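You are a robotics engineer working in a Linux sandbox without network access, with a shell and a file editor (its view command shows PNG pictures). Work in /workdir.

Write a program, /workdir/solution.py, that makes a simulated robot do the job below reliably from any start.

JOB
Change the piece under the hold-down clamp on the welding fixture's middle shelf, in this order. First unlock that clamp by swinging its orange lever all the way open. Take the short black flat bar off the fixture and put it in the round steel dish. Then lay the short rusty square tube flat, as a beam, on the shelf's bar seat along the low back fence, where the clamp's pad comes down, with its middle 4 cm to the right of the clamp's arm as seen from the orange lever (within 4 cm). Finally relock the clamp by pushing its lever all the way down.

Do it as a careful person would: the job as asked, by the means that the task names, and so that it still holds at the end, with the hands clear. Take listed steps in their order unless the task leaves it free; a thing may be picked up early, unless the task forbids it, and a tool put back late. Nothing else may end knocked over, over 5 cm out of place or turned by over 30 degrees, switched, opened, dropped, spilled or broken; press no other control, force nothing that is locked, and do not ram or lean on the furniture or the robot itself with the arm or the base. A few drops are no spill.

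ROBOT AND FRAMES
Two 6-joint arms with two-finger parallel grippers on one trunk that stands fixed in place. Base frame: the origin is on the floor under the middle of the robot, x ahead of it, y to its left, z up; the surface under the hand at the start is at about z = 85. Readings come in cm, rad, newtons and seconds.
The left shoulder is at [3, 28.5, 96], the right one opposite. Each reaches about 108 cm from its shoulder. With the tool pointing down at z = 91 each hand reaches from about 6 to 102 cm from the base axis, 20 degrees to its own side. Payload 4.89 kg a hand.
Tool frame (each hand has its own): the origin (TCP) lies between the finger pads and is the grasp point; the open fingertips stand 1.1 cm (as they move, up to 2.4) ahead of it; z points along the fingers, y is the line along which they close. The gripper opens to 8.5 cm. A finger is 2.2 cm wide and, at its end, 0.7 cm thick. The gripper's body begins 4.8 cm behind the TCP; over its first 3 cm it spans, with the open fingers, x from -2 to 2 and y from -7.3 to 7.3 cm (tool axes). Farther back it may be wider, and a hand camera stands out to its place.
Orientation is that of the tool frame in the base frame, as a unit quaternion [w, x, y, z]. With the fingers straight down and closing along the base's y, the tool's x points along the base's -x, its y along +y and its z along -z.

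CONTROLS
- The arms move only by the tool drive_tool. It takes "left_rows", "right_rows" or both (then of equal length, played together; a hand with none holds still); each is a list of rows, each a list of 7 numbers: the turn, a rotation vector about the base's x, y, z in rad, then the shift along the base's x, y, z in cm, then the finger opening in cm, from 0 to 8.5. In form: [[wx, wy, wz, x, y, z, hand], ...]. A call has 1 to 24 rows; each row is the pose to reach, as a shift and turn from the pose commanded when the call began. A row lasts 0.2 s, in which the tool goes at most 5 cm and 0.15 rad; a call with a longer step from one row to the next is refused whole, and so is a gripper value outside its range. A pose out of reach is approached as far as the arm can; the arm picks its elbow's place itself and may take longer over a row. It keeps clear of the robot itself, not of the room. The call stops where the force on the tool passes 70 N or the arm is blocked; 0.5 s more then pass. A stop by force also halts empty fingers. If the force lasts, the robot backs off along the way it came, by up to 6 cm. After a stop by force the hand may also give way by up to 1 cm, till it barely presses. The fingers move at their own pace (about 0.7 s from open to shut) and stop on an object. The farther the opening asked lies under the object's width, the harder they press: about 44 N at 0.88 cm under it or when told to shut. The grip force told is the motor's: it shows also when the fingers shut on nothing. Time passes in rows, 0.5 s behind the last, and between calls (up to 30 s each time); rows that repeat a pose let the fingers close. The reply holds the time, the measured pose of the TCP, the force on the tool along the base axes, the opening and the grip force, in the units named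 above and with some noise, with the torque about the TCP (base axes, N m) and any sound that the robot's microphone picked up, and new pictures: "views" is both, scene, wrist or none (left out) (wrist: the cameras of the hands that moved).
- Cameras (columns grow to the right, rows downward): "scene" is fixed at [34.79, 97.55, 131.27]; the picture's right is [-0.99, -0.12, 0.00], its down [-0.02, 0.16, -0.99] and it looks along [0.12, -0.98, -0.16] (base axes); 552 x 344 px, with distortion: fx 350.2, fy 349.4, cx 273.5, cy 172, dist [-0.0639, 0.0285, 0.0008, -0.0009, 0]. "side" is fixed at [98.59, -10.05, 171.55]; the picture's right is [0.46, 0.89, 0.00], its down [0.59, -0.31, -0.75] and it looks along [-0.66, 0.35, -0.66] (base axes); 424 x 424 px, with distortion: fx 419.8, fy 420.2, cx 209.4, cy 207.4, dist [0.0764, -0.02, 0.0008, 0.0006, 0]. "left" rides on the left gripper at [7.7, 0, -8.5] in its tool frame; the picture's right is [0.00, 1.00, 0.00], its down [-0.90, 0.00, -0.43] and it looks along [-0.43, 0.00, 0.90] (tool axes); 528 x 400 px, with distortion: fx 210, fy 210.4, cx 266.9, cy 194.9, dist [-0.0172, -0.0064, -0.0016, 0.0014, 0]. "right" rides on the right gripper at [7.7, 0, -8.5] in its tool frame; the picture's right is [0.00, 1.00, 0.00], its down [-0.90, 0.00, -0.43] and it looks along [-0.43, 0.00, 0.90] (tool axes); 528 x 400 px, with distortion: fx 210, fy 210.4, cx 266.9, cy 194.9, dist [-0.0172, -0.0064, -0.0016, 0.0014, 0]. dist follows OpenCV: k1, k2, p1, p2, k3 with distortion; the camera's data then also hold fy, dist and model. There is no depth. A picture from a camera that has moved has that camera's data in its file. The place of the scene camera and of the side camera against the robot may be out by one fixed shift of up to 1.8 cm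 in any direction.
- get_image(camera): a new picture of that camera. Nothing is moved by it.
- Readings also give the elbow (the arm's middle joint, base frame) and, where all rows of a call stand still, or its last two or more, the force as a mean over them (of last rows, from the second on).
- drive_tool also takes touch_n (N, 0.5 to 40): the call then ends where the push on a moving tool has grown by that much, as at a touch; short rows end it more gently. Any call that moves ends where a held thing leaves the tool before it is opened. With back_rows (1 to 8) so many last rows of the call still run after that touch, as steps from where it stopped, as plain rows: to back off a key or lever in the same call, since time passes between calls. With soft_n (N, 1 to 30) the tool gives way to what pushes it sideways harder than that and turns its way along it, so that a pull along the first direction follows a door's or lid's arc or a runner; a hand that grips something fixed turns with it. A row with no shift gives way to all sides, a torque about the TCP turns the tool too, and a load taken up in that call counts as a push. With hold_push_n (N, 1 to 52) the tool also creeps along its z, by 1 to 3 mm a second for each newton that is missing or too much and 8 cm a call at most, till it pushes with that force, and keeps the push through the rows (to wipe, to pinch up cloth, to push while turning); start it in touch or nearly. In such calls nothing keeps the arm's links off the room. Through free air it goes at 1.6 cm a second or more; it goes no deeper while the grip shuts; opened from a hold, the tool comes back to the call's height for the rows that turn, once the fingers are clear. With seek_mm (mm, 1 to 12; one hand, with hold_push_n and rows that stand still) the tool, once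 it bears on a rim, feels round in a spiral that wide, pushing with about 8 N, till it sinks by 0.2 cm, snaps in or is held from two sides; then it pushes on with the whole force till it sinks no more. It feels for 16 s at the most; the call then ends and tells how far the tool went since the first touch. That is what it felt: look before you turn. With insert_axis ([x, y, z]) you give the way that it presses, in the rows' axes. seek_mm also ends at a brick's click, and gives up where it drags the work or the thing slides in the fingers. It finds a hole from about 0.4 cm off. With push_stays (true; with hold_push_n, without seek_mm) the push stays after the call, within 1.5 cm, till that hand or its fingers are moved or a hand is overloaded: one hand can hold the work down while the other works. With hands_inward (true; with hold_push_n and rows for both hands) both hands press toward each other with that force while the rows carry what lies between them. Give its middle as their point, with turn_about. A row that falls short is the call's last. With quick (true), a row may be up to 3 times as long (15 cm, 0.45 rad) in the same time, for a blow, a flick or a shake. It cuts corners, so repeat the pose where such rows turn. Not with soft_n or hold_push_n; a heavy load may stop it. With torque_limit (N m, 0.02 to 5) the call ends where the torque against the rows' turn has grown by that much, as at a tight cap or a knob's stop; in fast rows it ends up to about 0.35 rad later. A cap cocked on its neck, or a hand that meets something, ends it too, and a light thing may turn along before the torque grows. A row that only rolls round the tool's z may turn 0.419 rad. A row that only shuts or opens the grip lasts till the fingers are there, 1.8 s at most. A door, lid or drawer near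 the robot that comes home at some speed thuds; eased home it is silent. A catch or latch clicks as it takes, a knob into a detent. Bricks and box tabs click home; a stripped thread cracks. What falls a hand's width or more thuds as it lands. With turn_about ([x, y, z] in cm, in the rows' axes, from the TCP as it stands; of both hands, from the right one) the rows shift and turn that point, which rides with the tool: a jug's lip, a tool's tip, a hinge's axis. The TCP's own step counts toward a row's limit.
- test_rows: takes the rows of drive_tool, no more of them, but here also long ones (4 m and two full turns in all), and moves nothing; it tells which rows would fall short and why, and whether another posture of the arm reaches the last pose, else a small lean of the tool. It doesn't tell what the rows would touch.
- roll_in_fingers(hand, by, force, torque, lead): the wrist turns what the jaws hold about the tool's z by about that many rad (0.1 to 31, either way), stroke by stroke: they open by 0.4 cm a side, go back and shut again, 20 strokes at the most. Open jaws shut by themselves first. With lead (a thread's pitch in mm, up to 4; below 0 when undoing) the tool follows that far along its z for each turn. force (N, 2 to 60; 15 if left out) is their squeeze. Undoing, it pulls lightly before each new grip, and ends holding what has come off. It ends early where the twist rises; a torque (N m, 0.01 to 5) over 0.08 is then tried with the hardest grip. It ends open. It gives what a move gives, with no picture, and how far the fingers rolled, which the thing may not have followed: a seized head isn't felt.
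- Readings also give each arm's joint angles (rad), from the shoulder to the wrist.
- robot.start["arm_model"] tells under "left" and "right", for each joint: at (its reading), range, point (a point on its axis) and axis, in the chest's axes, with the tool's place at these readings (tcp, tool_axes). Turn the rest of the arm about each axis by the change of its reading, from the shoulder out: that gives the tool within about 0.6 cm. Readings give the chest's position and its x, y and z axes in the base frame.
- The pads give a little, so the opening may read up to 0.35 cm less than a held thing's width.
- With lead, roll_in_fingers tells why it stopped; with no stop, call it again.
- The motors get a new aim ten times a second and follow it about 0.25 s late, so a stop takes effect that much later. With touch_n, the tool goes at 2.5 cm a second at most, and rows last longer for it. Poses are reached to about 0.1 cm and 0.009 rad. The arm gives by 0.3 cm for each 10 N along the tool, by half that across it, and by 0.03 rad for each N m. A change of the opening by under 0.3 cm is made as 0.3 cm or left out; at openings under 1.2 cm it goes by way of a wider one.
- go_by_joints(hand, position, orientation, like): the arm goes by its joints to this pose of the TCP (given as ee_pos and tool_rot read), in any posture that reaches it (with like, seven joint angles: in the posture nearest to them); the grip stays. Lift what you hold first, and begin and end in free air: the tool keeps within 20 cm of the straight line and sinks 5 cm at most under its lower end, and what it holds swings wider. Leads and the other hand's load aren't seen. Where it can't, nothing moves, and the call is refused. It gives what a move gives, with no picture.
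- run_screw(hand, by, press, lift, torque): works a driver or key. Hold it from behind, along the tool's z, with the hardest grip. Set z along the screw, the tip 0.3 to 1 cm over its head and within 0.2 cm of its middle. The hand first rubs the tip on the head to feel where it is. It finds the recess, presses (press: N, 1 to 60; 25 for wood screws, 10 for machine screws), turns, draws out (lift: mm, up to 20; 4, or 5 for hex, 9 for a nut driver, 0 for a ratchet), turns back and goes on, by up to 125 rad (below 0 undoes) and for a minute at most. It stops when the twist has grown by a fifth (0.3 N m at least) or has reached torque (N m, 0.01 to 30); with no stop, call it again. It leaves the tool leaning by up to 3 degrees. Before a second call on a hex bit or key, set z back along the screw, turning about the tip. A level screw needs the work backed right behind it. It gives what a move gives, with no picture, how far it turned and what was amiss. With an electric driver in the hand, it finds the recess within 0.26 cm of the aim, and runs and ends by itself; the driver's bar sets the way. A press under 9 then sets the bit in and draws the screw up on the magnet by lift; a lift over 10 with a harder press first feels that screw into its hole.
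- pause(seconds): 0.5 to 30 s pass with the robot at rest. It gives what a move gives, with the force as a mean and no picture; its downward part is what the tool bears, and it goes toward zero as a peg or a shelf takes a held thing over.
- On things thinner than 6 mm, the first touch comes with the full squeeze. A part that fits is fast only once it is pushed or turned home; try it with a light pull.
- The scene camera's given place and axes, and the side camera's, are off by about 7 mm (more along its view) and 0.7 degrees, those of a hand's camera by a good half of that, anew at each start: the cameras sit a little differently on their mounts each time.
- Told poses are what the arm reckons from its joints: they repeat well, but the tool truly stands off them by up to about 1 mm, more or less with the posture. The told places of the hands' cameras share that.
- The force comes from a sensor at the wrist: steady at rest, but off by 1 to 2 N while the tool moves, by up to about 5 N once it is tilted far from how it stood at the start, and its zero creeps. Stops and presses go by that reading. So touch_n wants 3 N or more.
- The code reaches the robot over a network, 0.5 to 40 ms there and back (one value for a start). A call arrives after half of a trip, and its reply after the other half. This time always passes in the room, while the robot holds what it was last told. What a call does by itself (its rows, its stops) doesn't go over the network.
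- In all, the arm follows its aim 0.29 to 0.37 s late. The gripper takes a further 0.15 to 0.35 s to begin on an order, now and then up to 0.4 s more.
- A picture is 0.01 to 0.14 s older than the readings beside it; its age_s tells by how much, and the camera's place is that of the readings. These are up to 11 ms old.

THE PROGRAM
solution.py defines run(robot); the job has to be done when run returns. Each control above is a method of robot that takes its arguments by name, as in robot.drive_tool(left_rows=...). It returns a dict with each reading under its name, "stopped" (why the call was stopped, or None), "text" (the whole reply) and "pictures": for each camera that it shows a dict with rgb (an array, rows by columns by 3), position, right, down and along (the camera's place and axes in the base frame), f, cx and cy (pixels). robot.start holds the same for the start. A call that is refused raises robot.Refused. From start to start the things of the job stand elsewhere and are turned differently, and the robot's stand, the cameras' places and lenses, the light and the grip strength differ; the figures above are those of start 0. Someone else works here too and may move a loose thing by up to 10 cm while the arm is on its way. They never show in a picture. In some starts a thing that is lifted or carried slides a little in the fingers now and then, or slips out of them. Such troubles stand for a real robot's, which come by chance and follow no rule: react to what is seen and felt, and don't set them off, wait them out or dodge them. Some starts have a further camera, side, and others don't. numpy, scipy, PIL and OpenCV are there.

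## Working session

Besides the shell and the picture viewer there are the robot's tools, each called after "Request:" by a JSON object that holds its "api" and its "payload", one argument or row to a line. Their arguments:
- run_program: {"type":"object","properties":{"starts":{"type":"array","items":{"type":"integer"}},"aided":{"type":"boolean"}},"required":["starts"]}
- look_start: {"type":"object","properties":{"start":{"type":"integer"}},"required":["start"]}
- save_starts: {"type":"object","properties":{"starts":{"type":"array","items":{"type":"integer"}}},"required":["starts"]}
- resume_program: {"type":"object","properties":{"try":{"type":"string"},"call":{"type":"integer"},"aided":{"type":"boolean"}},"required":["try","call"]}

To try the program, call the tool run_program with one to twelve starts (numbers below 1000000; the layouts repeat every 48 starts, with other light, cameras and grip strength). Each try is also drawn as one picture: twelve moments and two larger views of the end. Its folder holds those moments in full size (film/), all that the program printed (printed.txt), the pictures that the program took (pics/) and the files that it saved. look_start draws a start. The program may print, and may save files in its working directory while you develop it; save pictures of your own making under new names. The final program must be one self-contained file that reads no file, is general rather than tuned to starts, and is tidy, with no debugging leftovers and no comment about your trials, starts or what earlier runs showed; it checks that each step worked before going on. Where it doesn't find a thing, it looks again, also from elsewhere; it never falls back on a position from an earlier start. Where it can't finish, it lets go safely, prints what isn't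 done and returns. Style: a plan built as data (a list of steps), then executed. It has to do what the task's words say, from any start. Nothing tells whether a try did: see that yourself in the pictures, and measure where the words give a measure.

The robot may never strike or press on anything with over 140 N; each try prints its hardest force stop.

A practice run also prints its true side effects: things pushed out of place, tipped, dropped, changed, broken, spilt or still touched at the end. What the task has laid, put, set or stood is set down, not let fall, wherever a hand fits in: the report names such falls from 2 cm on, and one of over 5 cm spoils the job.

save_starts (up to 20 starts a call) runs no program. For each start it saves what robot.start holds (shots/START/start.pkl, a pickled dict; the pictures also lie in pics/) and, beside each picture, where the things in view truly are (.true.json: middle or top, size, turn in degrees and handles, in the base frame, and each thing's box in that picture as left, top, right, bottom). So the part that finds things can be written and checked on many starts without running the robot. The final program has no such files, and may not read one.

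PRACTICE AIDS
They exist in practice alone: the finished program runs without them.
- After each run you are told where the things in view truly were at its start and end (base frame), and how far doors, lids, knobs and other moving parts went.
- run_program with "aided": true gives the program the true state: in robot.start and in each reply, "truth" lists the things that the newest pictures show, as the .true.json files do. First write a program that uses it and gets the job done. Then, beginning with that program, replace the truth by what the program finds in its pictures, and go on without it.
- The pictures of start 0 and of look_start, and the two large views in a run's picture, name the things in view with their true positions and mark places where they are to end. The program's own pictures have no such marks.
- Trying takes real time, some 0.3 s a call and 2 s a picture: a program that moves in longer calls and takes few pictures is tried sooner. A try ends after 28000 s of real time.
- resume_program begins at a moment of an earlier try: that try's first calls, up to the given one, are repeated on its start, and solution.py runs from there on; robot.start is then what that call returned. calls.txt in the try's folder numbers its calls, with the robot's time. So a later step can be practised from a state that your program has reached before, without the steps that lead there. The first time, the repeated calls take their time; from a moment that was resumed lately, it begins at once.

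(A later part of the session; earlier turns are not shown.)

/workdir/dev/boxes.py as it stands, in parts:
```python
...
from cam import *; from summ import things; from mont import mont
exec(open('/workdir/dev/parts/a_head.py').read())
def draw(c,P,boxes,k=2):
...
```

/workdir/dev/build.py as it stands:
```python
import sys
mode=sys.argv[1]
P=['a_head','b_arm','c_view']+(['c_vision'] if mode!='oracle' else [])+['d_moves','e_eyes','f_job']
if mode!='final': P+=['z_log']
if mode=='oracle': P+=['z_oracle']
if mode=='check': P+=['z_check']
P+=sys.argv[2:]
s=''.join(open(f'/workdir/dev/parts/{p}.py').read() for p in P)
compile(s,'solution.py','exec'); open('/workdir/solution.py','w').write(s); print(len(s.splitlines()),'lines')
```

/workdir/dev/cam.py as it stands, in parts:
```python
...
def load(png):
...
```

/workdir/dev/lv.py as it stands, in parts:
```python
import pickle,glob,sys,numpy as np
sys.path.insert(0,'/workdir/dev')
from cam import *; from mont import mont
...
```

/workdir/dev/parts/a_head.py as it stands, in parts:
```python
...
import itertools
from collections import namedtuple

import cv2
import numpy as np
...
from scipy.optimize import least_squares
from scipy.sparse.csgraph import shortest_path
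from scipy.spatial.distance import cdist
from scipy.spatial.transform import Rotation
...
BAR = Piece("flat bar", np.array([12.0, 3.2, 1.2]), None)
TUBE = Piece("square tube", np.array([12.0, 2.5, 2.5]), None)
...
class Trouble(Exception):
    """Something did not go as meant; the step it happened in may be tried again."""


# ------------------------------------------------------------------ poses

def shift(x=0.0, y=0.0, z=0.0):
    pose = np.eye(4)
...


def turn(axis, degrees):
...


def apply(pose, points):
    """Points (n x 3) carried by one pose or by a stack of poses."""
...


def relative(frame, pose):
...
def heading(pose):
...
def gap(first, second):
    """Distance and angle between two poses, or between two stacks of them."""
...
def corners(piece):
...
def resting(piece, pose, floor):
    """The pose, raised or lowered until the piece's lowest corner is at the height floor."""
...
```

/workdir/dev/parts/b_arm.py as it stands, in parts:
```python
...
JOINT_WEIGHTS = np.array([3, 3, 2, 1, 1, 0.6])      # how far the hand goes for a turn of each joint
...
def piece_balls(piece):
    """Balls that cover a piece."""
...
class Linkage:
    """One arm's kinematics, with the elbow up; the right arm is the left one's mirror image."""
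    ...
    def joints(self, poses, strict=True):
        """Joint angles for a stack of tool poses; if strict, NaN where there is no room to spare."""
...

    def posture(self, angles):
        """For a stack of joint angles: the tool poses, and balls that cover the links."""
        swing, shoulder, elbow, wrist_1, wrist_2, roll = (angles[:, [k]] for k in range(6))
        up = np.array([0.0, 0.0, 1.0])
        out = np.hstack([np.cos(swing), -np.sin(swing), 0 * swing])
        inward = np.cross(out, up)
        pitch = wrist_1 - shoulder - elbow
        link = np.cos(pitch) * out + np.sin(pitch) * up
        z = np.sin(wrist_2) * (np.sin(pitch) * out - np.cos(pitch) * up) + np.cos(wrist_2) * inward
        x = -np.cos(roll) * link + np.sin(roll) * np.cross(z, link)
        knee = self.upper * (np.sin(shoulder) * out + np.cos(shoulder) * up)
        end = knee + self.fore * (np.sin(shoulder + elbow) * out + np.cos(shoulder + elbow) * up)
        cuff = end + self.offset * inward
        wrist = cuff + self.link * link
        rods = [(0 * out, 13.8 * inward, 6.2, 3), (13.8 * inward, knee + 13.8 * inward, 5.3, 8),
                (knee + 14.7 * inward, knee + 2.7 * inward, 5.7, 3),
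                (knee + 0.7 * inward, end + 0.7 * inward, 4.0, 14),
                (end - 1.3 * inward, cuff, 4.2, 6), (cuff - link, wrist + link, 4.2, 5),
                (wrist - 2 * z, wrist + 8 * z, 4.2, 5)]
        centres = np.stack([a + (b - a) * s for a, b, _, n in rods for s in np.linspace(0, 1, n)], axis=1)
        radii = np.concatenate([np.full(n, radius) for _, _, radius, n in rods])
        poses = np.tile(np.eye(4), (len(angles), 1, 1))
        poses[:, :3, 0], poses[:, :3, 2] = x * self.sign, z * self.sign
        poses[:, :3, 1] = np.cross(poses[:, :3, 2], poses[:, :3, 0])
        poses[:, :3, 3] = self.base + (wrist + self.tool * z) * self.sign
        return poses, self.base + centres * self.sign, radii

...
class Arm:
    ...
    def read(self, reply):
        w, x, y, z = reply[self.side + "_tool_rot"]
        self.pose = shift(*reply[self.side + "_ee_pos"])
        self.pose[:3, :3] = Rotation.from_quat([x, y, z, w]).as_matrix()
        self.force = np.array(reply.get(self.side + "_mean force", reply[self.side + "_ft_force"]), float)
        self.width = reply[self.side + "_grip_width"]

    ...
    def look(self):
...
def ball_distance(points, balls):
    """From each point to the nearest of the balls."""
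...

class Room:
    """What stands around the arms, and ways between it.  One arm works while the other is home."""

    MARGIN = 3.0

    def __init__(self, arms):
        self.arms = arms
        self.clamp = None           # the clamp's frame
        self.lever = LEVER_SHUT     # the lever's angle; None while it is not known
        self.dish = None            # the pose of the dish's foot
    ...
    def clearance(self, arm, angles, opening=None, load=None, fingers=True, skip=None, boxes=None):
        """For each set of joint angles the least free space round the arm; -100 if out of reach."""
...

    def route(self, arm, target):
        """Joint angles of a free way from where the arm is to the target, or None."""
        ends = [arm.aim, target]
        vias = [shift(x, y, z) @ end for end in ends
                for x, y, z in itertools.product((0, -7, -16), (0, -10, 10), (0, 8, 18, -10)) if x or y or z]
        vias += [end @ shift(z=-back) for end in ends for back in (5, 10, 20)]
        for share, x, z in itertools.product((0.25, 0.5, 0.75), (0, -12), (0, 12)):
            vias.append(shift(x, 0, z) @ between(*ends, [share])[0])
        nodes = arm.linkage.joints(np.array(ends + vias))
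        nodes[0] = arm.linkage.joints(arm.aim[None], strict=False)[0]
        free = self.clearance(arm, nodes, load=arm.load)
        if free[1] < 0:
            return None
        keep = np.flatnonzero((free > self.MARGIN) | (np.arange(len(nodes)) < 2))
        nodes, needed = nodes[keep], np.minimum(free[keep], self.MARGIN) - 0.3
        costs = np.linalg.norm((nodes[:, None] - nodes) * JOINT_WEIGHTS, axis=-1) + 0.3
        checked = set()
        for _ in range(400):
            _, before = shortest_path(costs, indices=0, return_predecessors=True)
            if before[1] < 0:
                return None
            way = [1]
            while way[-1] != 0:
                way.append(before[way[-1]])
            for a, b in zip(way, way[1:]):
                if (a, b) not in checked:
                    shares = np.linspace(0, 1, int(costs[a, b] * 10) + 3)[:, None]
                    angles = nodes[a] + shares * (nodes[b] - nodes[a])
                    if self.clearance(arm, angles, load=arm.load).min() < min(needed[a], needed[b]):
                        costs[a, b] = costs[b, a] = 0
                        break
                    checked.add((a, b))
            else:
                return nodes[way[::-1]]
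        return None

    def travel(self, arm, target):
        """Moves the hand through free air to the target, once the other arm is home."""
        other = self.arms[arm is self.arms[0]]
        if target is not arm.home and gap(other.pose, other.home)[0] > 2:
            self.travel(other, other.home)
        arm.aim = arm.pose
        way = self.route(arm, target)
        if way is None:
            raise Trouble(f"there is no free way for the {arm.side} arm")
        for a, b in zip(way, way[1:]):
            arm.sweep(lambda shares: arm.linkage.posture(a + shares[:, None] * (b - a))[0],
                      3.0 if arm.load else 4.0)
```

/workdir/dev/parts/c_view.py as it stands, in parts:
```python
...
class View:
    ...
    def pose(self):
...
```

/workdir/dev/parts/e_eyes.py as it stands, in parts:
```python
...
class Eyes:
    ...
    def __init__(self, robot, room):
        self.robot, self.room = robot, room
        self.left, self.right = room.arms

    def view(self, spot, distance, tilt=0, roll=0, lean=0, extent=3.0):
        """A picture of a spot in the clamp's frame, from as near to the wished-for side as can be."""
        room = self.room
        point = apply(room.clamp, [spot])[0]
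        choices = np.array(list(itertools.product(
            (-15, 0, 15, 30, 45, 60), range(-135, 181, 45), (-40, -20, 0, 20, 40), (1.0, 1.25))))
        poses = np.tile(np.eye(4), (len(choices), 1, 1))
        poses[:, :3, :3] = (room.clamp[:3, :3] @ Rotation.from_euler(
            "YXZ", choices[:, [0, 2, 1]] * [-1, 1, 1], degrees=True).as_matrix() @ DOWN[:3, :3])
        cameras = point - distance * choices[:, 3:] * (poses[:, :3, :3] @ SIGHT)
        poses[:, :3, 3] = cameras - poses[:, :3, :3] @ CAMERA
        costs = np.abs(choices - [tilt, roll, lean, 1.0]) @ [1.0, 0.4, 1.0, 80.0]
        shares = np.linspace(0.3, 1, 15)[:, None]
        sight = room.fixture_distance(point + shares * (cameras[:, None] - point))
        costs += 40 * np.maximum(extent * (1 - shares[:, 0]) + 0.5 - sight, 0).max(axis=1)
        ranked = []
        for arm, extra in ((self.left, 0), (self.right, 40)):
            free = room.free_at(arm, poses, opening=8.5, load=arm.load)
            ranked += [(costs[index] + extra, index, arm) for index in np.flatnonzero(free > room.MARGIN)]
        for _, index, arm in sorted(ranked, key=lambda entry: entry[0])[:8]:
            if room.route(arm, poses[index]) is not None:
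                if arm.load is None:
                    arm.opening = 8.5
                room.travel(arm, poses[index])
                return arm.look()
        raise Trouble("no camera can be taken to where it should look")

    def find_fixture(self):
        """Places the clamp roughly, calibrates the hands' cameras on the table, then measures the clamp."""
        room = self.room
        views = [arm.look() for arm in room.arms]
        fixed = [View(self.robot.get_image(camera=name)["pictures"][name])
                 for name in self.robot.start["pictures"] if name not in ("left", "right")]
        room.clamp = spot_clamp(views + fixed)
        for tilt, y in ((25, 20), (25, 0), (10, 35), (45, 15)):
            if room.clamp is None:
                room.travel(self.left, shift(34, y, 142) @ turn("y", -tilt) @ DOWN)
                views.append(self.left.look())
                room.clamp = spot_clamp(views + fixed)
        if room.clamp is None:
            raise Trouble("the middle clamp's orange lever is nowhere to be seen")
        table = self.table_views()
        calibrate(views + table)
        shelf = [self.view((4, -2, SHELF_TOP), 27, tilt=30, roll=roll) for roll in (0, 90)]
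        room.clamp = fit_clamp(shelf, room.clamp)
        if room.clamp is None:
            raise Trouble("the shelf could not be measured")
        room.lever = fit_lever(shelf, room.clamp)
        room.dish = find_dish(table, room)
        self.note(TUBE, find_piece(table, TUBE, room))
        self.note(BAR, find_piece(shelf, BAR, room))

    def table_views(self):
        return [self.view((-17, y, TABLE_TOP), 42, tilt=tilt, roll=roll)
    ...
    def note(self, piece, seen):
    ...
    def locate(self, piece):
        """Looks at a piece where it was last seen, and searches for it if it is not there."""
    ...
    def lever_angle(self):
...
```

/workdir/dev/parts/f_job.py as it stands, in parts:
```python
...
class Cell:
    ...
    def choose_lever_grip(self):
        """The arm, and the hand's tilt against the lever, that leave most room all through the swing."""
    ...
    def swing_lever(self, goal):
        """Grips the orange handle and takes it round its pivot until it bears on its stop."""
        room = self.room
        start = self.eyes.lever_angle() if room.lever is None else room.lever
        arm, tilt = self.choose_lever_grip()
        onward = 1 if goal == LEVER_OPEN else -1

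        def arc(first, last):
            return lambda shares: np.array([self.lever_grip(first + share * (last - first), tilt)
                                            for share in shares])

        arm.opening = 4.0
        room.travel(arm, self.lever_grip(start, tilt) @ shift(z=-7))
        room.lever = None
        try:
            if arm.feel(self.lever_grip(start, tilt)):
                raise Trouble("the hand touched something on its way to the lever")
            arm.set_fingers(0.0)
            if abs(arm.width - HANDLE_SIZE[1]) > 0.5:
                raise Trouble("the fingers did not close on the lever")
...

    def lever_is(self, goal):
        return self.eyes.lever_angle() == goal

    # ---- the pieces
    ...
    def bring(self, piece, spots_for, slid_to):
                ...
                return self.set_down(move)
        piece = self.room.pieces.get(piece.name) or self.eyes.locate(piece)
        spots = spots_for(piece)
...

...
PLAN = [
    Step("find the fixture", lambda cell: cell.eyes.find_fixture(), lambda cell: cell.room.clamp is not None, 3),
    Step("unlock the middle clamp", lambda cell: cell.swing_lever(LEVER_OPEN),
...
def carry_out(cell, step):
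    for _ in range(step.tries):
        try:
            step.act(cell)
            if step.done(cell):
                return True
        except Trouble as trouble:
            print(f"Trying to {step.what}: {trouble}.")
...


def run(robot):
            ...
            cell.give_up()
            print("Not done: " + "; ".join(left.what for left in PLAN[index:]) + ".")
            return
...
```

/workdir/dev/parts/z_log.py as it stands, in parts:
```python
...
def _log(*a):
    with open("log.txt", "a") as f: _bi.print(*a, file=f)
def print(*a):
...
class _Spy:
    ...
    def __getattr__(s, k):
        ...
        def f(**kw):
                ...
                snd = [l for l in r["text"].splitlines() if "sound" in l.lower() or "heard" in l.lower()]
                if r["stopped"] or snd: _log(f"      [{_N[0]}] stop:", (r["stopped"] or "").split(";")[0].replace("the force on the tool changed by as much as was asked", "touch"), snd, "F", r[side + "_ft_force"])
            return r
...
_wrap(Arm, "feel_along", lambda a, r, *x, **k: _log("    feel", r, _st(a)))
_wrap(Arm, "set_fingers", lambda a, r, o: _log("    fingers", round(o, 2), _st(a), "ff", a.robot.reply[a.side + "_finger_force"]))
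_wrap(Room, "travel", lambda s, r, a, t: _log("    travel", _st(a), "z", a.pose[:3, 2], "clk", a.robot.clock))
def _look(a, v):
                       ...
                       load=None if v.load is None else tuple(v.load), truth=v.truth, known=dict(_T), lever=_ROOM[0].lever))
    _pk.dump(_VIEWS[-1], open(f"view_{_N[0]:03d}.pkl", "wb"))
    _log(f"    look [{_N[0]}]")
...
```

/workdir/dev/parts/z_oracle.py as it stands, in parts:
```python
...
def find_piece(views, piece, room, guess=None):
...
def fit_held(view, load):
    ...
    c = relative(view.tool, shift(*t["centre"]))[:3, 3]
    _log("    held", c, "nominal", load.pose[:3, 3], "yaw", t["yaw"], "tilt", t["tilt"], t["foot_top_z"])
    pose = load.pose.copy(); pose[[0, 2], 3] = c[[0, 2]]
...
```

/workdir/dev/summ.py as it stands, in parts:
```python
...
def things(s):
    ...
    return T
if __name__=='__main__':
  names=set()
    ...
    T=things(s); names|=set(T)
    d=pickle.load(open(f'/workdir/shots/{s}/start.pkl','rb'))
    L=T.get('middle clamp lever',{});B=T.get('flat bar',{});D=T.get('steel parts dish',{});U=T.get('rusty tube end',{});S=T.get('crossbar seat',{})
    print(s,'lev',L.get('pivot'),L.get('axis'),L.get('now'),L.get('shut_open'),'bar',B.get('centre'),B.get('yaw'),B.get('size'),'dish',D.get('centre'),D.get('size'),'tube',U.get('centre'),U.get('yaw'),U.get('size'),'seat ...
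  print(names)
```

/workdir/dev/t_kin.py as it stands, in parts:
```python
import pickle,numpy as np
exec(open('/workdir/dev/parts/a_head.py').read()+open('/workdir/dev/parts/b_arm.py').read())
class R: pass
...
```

View /workdir/runs/011_start3/film.png

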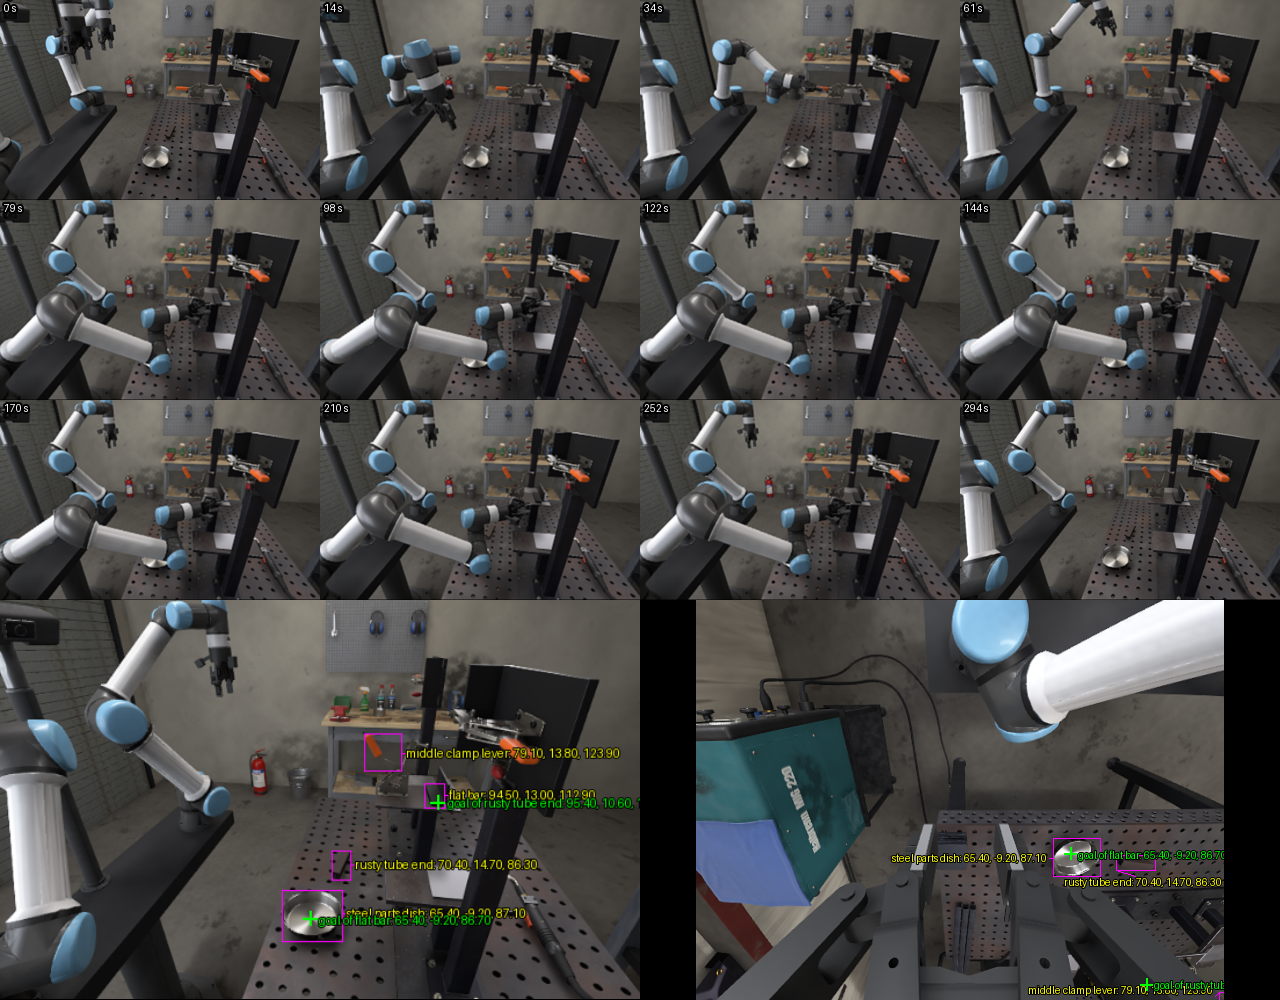

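```bash
cd /workdir; cat > dev/mock.py <<'E'
"""Kinematic stand-in for the robot: tests planning and routing offline."""
import pickle,sys,time,os,io,contextlib,subprocess
import numpy as np
sys.path.insert(0,'/workdir/dev')
from summ import things
SRC=''.join(open(f'/workdir/dev/parts/{p}.py').read() for p in ['a_head','b_arm','c_view','d_moves','e_eyes','f_job','z_log','z_oracle'])
SRC=SRC.replace('_pk.dump(','(lambda *a:0)(').replace('open(f"view_{_N[0]:03d}.pkl", "wb")','0').replace('"log.txt"','_LOGF')
def trial(s,seed=None,kind=None):
    G={'_LOGF':f'/tmp/mock_{s}_{seed}.txt'}
    if os.path.exists(G['_LOGF']): os.remove(G['_LOGF'])
    exec(compile(SRC,'mocksrc','exec'),G); globals().update({k:G[k] for k in 'shift turn apply relative heading gap corners resting BAR TUBE Rotation Linkage box_distance piece_balls ball_distance'.split()})
    rng=np.random.default_rng([s,seed or 0])
    class M:
        class Refused(Exception): pass
        def __init__(m):
            m.start=pickle.load(open(f'/workdir/shots/{s}/start.pkl','rb')); T=things(s)
            m.C=shift(*T['middle clamp lever']['pivot']); m.lever=0.; m.dish=np.array(T['steel parts dish']['centre'],float); t=T['rusty tube end']
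            m.P={'flat bar':BAR._replace(pose=m.C@shift(9.1,-3.8,-6.2)@turn('z',90)),'rusty tube end':TUBE._replace(pose=shift(*t['centre'][:2],86.25)@turn('z',t['yaw']))}
            m.pose={};m.w={};m.held={};m.clock=0;m.ev=[];m.L={k:Linkage(m.start,k) for k in('left','right')}
            for k in m.L:
                w,x,y,z=m.start[k+'_tool_rot']; p=shift(*m.start[k+'_ee_pos']); p[:3,:3]=Rotation.from_quat([x,y,z,w]).as_matrix(); m.pose[k]=p; m.w[k]=8.5; m.held[k]=None
            m.todo=kind; m.slip_at=rng.uniform(0,1)
        def loc(m,p): return relative(m.C,p)
        def support(m,p):
            l=m.loc(p.pose)[:3,3]
            if l[2]>-9 and -5.5<l[0]<15 and -8.4<l[1]<6.2: return 112.3
            if np.hypot(*(p.pose[:2,3]-m.dish[:2]))<2: return 86.8
            return 86. if 0<l[0]<20 and -44<l[1]<48 else 85.
        def settle(m,n):
            p=m.P[n]; q=p._replace(pose=shift(*p.pose[:3,3])@turn('z',heading(p.pose))); m.P[n]=q._replace(pose=resting(q,q.pose,m.support(q)))
        def free(m,p,n):
            l=apply(np.linalg.inv(m.C),corners(p))
            if m.loc(p.pose)[2,3]>-9: return l[:,0].min()>3.4 and l[:,0].max()<11.85 and -7<l[:,1].mean()<5
            b=piece_balls(p)
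            return l[:,0].max()<-0.5 and l[:,0].min()>-29 and np.hypot(*(b[:,:2]-m.dish[:2]).T).min()>9.2 and all(ball_distance(b[:,:3],piece_balls(o)).min()>2 for k,o in m.P.items() if k!=n)
        def nudge(m,what):
            for _ in range(300):
                a=rng.uniform(0,7); d=shift(*rng.uniform(3,10)*np.array([np.cos(a),np.sin(a)]))
                if what=='dish':
                    c=m.dish+d[:3,3]; l=c-m.C[:3,3]
                    if -23<l[0]<-7.7 and l[1]>-50 and np.hypot(*(piece_balls(m.P['rusty tube end'])[:,:2]-c[:2]).T).min()>9.2: m.dish=c; m.ev.append(f'dish->{np.round(l[:2])}'); return
                else:
                    p=m.P[what]; q=p._replace(pose=d@p.pose@turn('z',rng.uniform(-25,25)*(what!='flat bar' or .3)))
                    if m.free(q,what): m.P[what]=q; m.ev.append(f'{what}->{np.round(m.loc(q.pose)[:2,3],1)} {heading(q.pose):.0f}'); return
        def reply(m,stop=None):
            r={'stopped':stop,'text':'','clock':m.clock}
            for k,p in m.pose.items():
                x,y,z,w=Rotation.from_matrix(p[:3,:3]).as_quat()
                r.update({k+'_ee_pos':p[:3,3].tolist(),k+'_tool_rot':[w,x,y,z],k+'_ft_force':[0,0,0],k+'_grip_width':m.w[k],k+'_finger_force':0})
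            return r
        def get_image(m,camera):
            r={'pictures':{camera:m.start['pictures'][camera]},'truth':[{'name':'middle clamp lever','pivot':m.C[:3,3],'now':m.lever},{'name':'steel parts dish','centre':m.dish}]}
            for n,p in m.P.items():
                r['truth'].append({'name':n,'centre':p.pose[:3,3],'yaw':heading(p.pose),'tilt':0,'foot_top_z':0})
            return r
        def drive_tool(m,left_rows=None,right_rows=None,touch_n=None):
            k='left' if left_rows else 'right'; rows=np.array(left_rows or right_rows); p0=m.pose[k]; prev=p0
            if len(rows)>24: raise m.Refused('rows')
            for r in rows:
                p=shift(*p0[:3,3]+r[3:6]); p[:3,:3]=Rotation.from_rotvec(r[:3]).as_matrix()@p0[:3,:3]; m.clock+=.2
                d,a=gap(prev,p)
                if d>5 or a>8.6: raise m.Refused(f'step {d} {a}')
                prev=p; back=m.L[k].posture(m.L[k].joints(p[None],strict=False))[0][0]
                if not gap(back,p)[0]<0.3: m.ev.append('short'); continue
                h=m.held[k]; m.pose[k]=p
                if h=='lever':
                    l=m.loc(p)[:3,3]; a=np.degrees(np.arctan2(l[2],-l[0])+np.arctan2(2.7,10.7)); m.lever=float(np.clip(a,0,58))
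                    if not -2<a<60: return m.reply('touch')
                elif h:
                    n,rel=h; q=m.P[n]._replace(pose=p@rel); m.P[n]=q; c=corners(q)
                    if touch_n and (c[:,2].min()<m.support(q)-.08 or (m.support(q)>100 and c[:,0].max()>m.C[0,3]+11.9)): return m.reply('touch')
                    if not touch_n and m.todo=='slip '+n and rng.uniform()<.04 and m.loc(q.pose)[0,3]>-28:
                        m.todo=None; m.held[k]=None; m.w[k]=0; m.settle(n); m.ev.append(f'slip {np.round(m.loc(m.P[n].pose)[:3,3])}'); return m.reply('left the tool')
                if m.todo in m.P and not h and m.lever+(m.todo!='flat bar')*(m.loc(m.P['flat bar'].pose)[2,3]>-9)*-99>50 and np.linalg.norm(p[:3,3]-m.P[m.todo].pose[:3,3])<22: m.nudge(m.todo); m.todo=None
                if m.todo=='dish' and h and h!='lever' and np.linalg.norm(p[:3,3]-m.dish)<25: m.nudge('dish'); m.todo=None
            o=rows[-1][6]; p=m.pose[k]
            if o>m.w[k]+.2:
                if m.held[k] and m.held[k]!='lever': m.settle(m.held[k][0])
                m.held[k]=None; m.w[k]=o
            elif o<m.w[k] and not m.held[k]:
                w0=m.w[k]; m.w[k]=o
                if o==0:
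                    if np.linalg.norm((m.C@turn('y',m.lever)@shift(-10.5,0,-2.7))[:3,3]-p[:3,3])<1: m.held[k]='lever'; m.w[k]=1.16
                    for n,q in m.P.items():
                        g=np.stack(np.meshgrid(*[np.linspace(-a/2,a/2,int(a*4)) for a in q.size]),-1).reshape(-1,3); l=apply(relative(p,q.pose),g)
                        l=l[(abs(l[:,0])<1.1)&(l[:,2]<2.3)&(l[:,2]>-2)&(abs(l[:,1])<w0/2+.1)]
                        if len(l)>3: m.held[k]=(n,relative(p,q.pose)); m.w[k]=np.ptp(l[:,1])
            m.clock+=.5
            return m.reply()
    m=M(); t=time.time(); out=io.StringIO()
    with contextlib.redirect_stdout(out): G['run'](m)
    b=m.P['flat bar'].pose[:3,3]; l=m.loc(m.P['rusty tube end'].pose)[:3,3]
    ok=np.hypot(*(b-m.dish)[:2])<1 and np.linalg.norm(l-[10.5,-4,-5.55])<1 and m.lever<1 and 'Not done' not in out.getvalue()
    msgs=[x.split(': ',1)[-1] for x in out.getvalue().splitlines()]
    from itertools import groupby
    return f"{'ok  ' if ok else 'FAIL'} {s} {seed} px{m.C[0,3]:.0f},{m.C[1,3]:.0f} {kind} {sorted(set(m.ev))} {[f'{len(list(g))}x {k}' for k,g in groupby(msgs[:-1])]} {msgs[-1]}"
KINDS=['flat bar','rusty tube end','dish','slip flat bar','slip rusty tube end']
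def _one(a):
    try: return trial(*a)
    except Exception:
        import traceback; return f'CRASH {a} '+traceback.format_exc()
if __name__=='__main__':
    from multiprocessing import Pool
    kind=sys.argv[1]; seed=int(sys.argv[2]); S=[int(a) for a in sys.argv[3:]] or range(48)
    jobs=[(s,seed,None if kind=='none' else KINDS[(s+seed)%5] if kind=='any' else KINDS[int(kind)]) for s in S]
    with Pool(2) as p:
        for r in p.imap(_one,jobs): print(r,flush=True)
E
export OMP_NUM_THREADS=1 OPENBLAS_NUM_THREADS=1; time python dev/mock.py none 0 0 3 32 13
```

```text
FAIL 0 0 px55,19 None [] ['1x unlock the middle clamp; put the flat bar in the dish; lay the tube on the bar seat; relock the middle clamp; take the hands away.'] clock 120.50000000000101 calls 66 cpu 3.5
FAIL 3 0 px85,14 None [] ['7x the left arm was held up: touch.', '1x unlock the middle clamp; put the flat bar in the dish; lay the tube on the bar seat; relock the middle clamp; take the hands away.'] clock 42.30000000000007 calls 33 cpu 2.8
FAIL 32 0 px50,19 None [] ['1x unlock the middle clamp; put the flat bar in the dish; lay the tube on the bar seat; relock the middle clamp; take the hands away.'] clock 121.50000000000101 calls 66 cpu 3.3
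FAIL 13 0 px70,9 None [] ['7x the left arm was held up: touch.', '1x unlock the middle clamp; put the flat bar in the dish; lay the tube on the bar seat; relock the middle clamp; take the hands away.'] clock 48.50000000000013 calls 35 cpu 4.7
real	0m9.014s
user	0m14.447s
sys	0m0.682s
```

```bash
cd /workdir; sed -n 14,34p /tmp/mock_0_0.txt | cut -c1-180
```

```text
    lever 0.0
    true square tube (array([-18.6 ,  -4.  , -32.85]), np.float64(-91.0), 0)
    true flat bar (array([ 9.1, -3.8, -6.2]), np.float64(89.99999999999999), 0)
Done: find the fixture.
    travel [17] left at [-16.82   0.     0.95] err [0. 0. 0.] F [0. 0. 0.] w 4.0 z [ 0.87 -0.   -0.5 ] clk 25.99999999999995
    feel False [18] left at [-10.76   0.    -2.55] err [0. 0. 0.] F [0. 0. 0.] w 4.0
    fingers 0.0 [20] left at [-10.76   0.    -2.55] err [0. 0. 0.] F [0. 0. 0.] w 1.16 ff 0
    feel False [21] left at [-8.39  0.    7.21] err [0. 0. 0.] F [0. 0. 0.] w 1.16
      [22] stop: touch [] F [0, 0, 0]
    feel True [22] left at [-7.66  0.    7.97] err [0. 0. 0.] F [0. 0. 0.] w 1.16
      [23] stop: touch [] F [0, 0, 0]
      [24] stop: touch [] F [0, 0, 0]
    fingers 4.0 [24] left at [-7.66  0.    7.97] err [0. 0. 0.] F [0. 0. 0.] w 1.16 ff 0
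      [25] stop: touch [] F [0, 0, 0]
    feel True [25] left at [-7.67  0.    8.44] err [0. 0. 0.] F [0. 0. 0.] w 1.16
    travel [27] left at [-12.97  -4.8   14.8 ] err [0. 0. 0.] F [0. 0. 0.] w 8.5 z [ 0.47  0.34 -0.81] clk 46.20000000000012
    look [28]
    lever 44.06890517563277
    travel [29] left at [-11.43   0.    12.38] err [0. 0. 0.] F [0. 0. 0.] w 4.0 z [ 0.27  0.   -0.96] clk 50.900000000000176
    feel False [30] left at [-9.5   0.    5.65] err [0. 0. 0.] F [0. 0. 0.] w 4.0
    fingers 0.0 [32] left at [-9.5   0.    5.65] err [0. 0. 0.] F [0. 0. 0.] w 1.16 ff 0
```

```bash
cd /workdir; sed -i "s/if not -2<a<60: return/if touch_n and not -2<a<60: return/" dev/mock.py
python - <<'E'
p='dev/parts/f_job.py'; s=open(p).read()
s=s.replace('''        return self.eyes.lever_angle() == goal
''','''        return (self.eyes.lever_angle() if self.room.lever is None else self.room.lever) == goal
''')
s=s.replace('''        start = self.eyes.lever_angle() if room.lever is None else room.lever
        arm, tilt = self.choose_lever_grip()
''','''        start, (arm, tilt) = room.lever, self.choose_lever_grip()
''')
s=s.replace("piece = self.room.pieces.get(piece.name) or self.eyes.locate(piece)","piece = self.room.pieces[piece.name]")
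s=s.replace('''    for _ in range(step.tries):
        try:
            step.act(cell)
            if step.done(cell):
                return True
''','''    """Checks whether the step is done, and acts while it is not and tries are left."""
    for left in range(step.tries, -1, -1):
        try:
            if step.done(cell):
                return True
            if left:
                step.act(cell)
''')
s=s.replace("lambda cell: cell.room.clamp is not None, 3","lambda cell: cell.eyes.measured, 3")
open(p,'w').write(s)
p='dev/parts/e_eyes.py'; s=open(p).read()
s=s.replace('''        self.left, self.right = room.arms
''','''        self.left, self.right = room.arms
        self.measured = False       # whether the fixture's place is known exactly
''')
s=s.replace('''        self.note(BAR, find_piece(shelf, BAR, room))
''','''        self.note(BAR, find_piece(shelf, BAR, room))
        self.measured = True
''')
open(p,'w').write(s)
E
export OMP_NUM_THREADS=1 OPENBLAS_NUM_THREADS=1; time python dev/mock.py none 0 0 3 32 13 47 40
```

```text
ok   0 0 px55,19 None [] [] clock 178.5999999999987 calls 92 cpu 6.4
ok   3 0 px85,14 None [] [] clock 361.5999999999902 calls 163 cpu 19.9
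ok   32 0 px50,19 None [] [] clock 241.39999999999583 calls 120 cpu 16.3
FAIL 13 0 px70,9 None ['short'] ['16x there is no free way for the left arm.', '1x put the flat bar in the dish; lay the tube on the bar seat; relock the middle clamp; take the hands away.'] clock 161.3 calls 92 cpu 51.1
FAIL 47 0 px50,19 None [] ['15x no camera can be taken to where it should look.', '3x there is no free way for the left arm.', '1x lay the tube on the bar seat; relock the middle clamp; take the hands away.'] clock 114.2000000000009 calls 56 cpu 270.6
FAIL 40 0 px85,14 None [] ['14x there is no free way for the left arm.', '1x lay the tube on the bar seat; relock the middle clamp; take the hands away.'] clock 280.8999999999946 calls 149 cpu 113.5
real	4m58.560s
user	7m55.533s
sys	0m2.908s
```

```bash
cd /workdir; grep -v "^Try\|^While" /tmp/mock_47_0.txt | tail -8 | cut -c1-180; grep -v "^Try\|^While" /tmp/mock_40_0.txt | uniq | tail -32 | head -14 | cut -c1-180; cat > /tmp/dbg.py <<'E'
import sys; sys.path.insert(0,'/workdir/dev')
import mock
mock.SRC+='''
_r=Room.route
def _route(self,arm,target):
    w=_r(self,arm,target)
    if w is None:
        import sys
        a=arm.linkage.joints(np.array([arm.aim,target]),strict=False)
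        _bi.print(a, self.clearance(arm,a,load=arm.load), self.clearance(arm,a[0]+np.linspace(0,1,15)[:,None]*(a[1]-a[0]),load=arm.load), arm.linkage.limits.T,file=sys.stderr); raise SystemExit
    return w
Room.route=_route
'''
mock.trial(int(sys.argv[1]),0)
E
for s in 47 13 40; do python /tmp/dbg.py $s; done
```

```text
    feel False [52] left at [-14.1  -44.5  -20.93] err [0. 0. 0.] F [0. 0. 0.] w 4.2
    travel [54] left at [-12.39 -44.5  -15.05] err [0. 0. 0.] F [0. 0. 0.] w 8.5 z [-0.26 -0.   -0.97] clk 113.30000000000089
    look [55]
    true flat bar (array([-17.6, -44.5, -31.7]), np.float64(-180.0), 0)
Done: put the flat bar in the dish.
    travel [56] right at [-25.9 -64.8  14.9] err [0. 0. 0.] F [0. 0. 0.] w 8.5 z [ 0.  0. -1.] clk 114.2000000000009
Not done: lay the tube on the bar seat; relock the middle clamp; take the hands away.
clock 114.2000000000009 calls 56 cpu 270.6
    feel False [92] left at [-19.66 -36.64 -27.23] err [0. 0. 0.] F [0. 0. 0.] w 4.2
    feel False [93] left at [-19.66 -36.64 -20.93] err [0. 0. 0.] F [0. 0. 0.] w 4.2
    travel [94] left at [-22.49 -37.7  -14.7 ] err [0. 0. 0.] F [0. 0. 0.] w 8.5 z [ 0.26 -0.   -0.97] clk 196.49999999999795
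    look [95]
    true flat bar (array([-18.6, -37.7, -31.7]), np.float64(-45.000000000000014), 0)
Done: put the flat bar in the dish.
    travel [96] left at [-15.09   8.1  -15.69] err [0. 0. 0.] F [0. 0. 0.] w 8.5 z [ 0.26  0.   -0.97] clk 200.99999999999773
    look [97]
    true square tube (array([-11.2 ,   8.1 , -32.85]), np.float64(-89.00000000000001), 0)
    LIFT square tube [-11.2    8.1  -32.85] left grip [-4.5   0.    1.58] z [ 0.39  0.   -0.92] spot [10.48 -6.2  -5.55]
    travel [98] left at [-11.3   13.65 -22.49] err [0. 0. 0.] F [0. 0. 0.] w 4.7 z [ 0.01 -0.39 -0.92] clk 205.2999999999975
    look [99]
    true square tube (array([-11.2 ,   8.1 , -32.85]), np.float64(-89.00000000000001), 0)
    feel False [101] left at [-11.3   13.65 -28.79] err [0. 0. 0.] F [0. 0. 0.] w 4.7[[ 0.89  0.7   0.86  1.39  1.37  0.87]
 [ 0.58 -0.25  2.14  2.12  1.71  0.57]] [4.04 5.7 ] [ 4.04  2.75  2.34  2.84  3.99  4.48  3.64  2.64  0.89 -1.73 -1.72  0.54  3.53  5.22  5.7 ] [[-2.87 -1.56  0.13 -1.05  0.35 -2.95]
 [ 2.87  1.85  2.76  4.66  2.79  2.95]]
[[0.76 0.95 1.02 3.54 2.73 1.57]
 [0.3  0.14 1.93 1.79 2.16 1.06]] [2.32 5.7 ] [ 2.32  2.02  0.94  0.82 -1.53 -2.14 -2.12 -2.23 -2.96 -2.53 -0.53  0.35  1.55  5.54  5.7 ] [[-2.87 -1.56  0.13 -1.05  0.35 -2.95]
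 [ 2.87  1.85  2.76  4.66  2.79  2.95]]
[[-0.11  0.49  1.45  1.9   1.17 -1.67]
 [ 0.56  1.18  0.54  3.3   2.53  1.57]] [4.29 2.13] [ 4.29  3.51  2.2   0.41 -3.84 -3.99 -4.25 -4.77 -3.18 -2.44 -2.23 -2.16 -0.74  2.51  2.13] [[-2.87 -1.56  0.13 -1.05  0.35 -2.95]
 [ 2.87  1.85  2.76  4.66  2.79  2.95]]
```

```bash
cd /workdir; python - <<'E'
p='dev/parts/b_arm.py'; s=open(p).read()
a=s.index("    def route(self, arm, target):"); b=s.index("    def travel(self, arm, target):")
s=s[:a]+'''    def route(self, arm, target):
        """Joint angles along a free way from where the arm is to the target, or None."""
        ends = np.vstack([arm.linkage.joints(arm.aim[None], strict=False), arm.linkage.joints(target[None])])
        at_ends = self.clearance(arm, ends, load=arm.load)
        if at_ends[1] < 0:
            return None

        def advance(first, last):
            """The last free point on the straight way between two sets of joint angles."""
            count = int(np.linalg.norm((last - first) * JOINT_WEIGHTS) * 12) + 2
            way = np.linspace(first, last, count)
            away = np.linalg.norm((way[:, None] - ends) * JOINT_WEIGHTS, axis=-1)
            needed = np.minimum(margin, (at_ends - 0.3 + 3 * np.maximum(away - 0.1, 0)).min(axis=1))
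            for begin in range(1, count, 12):
                part = slice(begin, begin + 12)
                free = (self.clearance(arm, way[part], load=arm.load) > needed[part]) & arm.linkage.steady(way[part])
                if not free.all():
                    return way[begin + free.argmin() - 1]
            return last

        for margin, rounds in ((self.MARGIN, 250), (self.MARGIN / 2, 600)):
            way = grow_trees(ends, advance, arm.linkage.limits, rounds)
            if way is not None:
                return shorten(way, advance)
        return None

'''+s[b:]
s=s.replace('''class Room:
''','''def grow_trees(ends, advance, limits, rounds):
    """A way between two sets of joint angles, from trees grown out of both until they meet; or None."""
    random = np.random.default_rng(0)
    trees = [[[end]] for end in ends]       # each tree is a list of the ways from its root

    def grow(tree, aim):
        way = tree[np.linalg.norm((np.array([way[-1] for way in tree]) - aim) * JOINT_WEIGHTS, axis=1).argmin()]
        end = advance(way[-1], aim)
        if not np.allclose(end, way[-1]):
            way = way + [end]
            tree.append(way)
        return way

    for count in range(rounds):
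        side = count % 2
        aim = ends[0] + random.uniform() * (ends[1] - ends[0]) + random.normal(size=6) * 0.7 / np.sqrt(JOINT_WEIGHTS)
        first = grow(trees[side], np.clip(aim, *limits.T) if count else ends[1])
        second = grow(trees[1 - side], first[-1])
        if np.allclose(first[-1], second[-1]):
            return (first + second[-2::-1])[::-1 if side else 1]
    return None


def shorten(way, advance):
    """Leaves out the corners of a way that can be spared, and draws the others in."""
    for share in (0.5, 0.5, 0.25):
        index = 1
        while index < len(way) - 1:
            before, corner, after = way[index - 1:index + 2]
            drawn_in = corner + share * ((before + after) / 2 - corner)
            if np.allclose(advance(before, after), after):
                del way[index]
                continue
            if np.allclose(advance(before, drawn_in), drawn_in) and np.allclose(advance(drawn_in, after), after):
                way[index] = drawn_in
            index += 1
    return way


class Room:
''')
s=s.replace('''    def posture(self, angles):
''','''    def steady(self, angles):
        """Whether the arm is sure to take these joint angles when led through their tool poses."""
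        shoulder, elbow = angles[:, 1], angles[:, 2]
        out = self.upper * np.sin(shoulder) + self.fore * np.sin(shoulder + elbow)
        return out + self.link * np.cos(angles[:, 3] - shoulder - elbow) > 10

    def posture(self, angles):
''')
s=s.replace('''    def travel(self, arm, target):
        """Moves the hand through free air to the target, once the other arm is home."""
        other = self.arms[arm is self.arms[0]]
        if target is not arm.home and gap(other.pose, other.home)[0] > 2:
            self.travel(other, other.home)
        arm.aim = arm.pose
        way = self.route(arm, target)
        if way is None:
            raise Trouble(f"there is no free way for the {arm.side} arm")
''','''    def travel(self, arm, target):
        """Moves the hand through free air to the target, once the other arm is home."""
        other = self.arms[arm is self.arms[0]]
        arm.aim = arm.pose
        way = self.route(arm, target)
        if way is None:
            raise NoWay(f"there is no free way for the {arm.side} arm")
        if target is not arm.home and gap(other.pose, other.home)[0] > 2:
            self.travel(other, other.home)
''')
s=s.replace("from scipy.sparse.csgraph import shortest_path\n","")
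open(p,'w').write(s)
p='dev/parts/a_head.py'; s=open(p).read()
s=s.replace("from scipy.sparse.csgraph import shortest_path\n","")
s=s.replace('''may be tried again."""
''','''may be tried again."""


class NoWay(Trouble):
    """No free way was found for an arm, and it has not moved."""
''')
open(p,'w').write(s)
p='dev/parts/e_eyes.py'; s=open(p).read()
s=s.replace('''        for _, index, arm in sorted(ranked, key=lambda entry: entry[0])[:8]:
            if room.route(arm, poses[index]) is not None:
                if arm.load is None:
                    arm.opening = 8.5
                room.travel(arm, poses[index])
                return arm.look()
''','''        for _, index, arm in sorted(ranked, key=lambda entry: entry[0])[:4]:
            arm.opening = 8.5 if arm.load is None else arm.opening
            with suppress(NoWay):
                room.travel(arm, poses[index])
                return arm.look()
''')
open(p,'w').write(s)
p='dev/parts/a_head.py'; s=open(p).read()
s=s.replace("from collections import namedtuple\n","from collections import namedtuple\nfrom contextlib import suppress\n")
open(p,'w').write(s)
E
export OMP_NUM_THREADS=1 OPENBLAS_NUM_THREADS=1; time timeout 500 python dev/mock.py none 0 0 3 32 13 47 40
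```

```text
ok   0 0 px55,19 None [] [] clock 191.29999999999814 calls 95 cpu 10.4
ok   3 0 px85,14 None [] [] clock 403.39999999998827 calls 173 cpu 37.2
ok   32 0 px50,19 None [] [] clock 256.4999999999951 calls 127 cpu 25.4
ok   13 0 px70,9 None ['short'] [] clock 394.0999999999886 calls 170 cpu 35.1
ok   47 0 px50,19 None [] [] clock 250.3999999999955 calls 122 cpu 14.6
ok   40 0 px85,14 None [] [] clock 379.09999999998945 calls 164 cpu 35.8
real	1m36.448s
user	2m37.645s
sys	0m1.736s
```

```bash
cd /workdir; export OMP_NUM_THREADS=1 OPENBLAS_NUM_THREADS=1; python dev/build.py oracle; (python dev/mock.py none 0 > /tmp/m_none.txt 2>&1; python dev/mock.py 0 1 > /tmp/m_bar.txt 2>&1 ) &
sleep 1; echo started
```

```text
1175 lines
started
```

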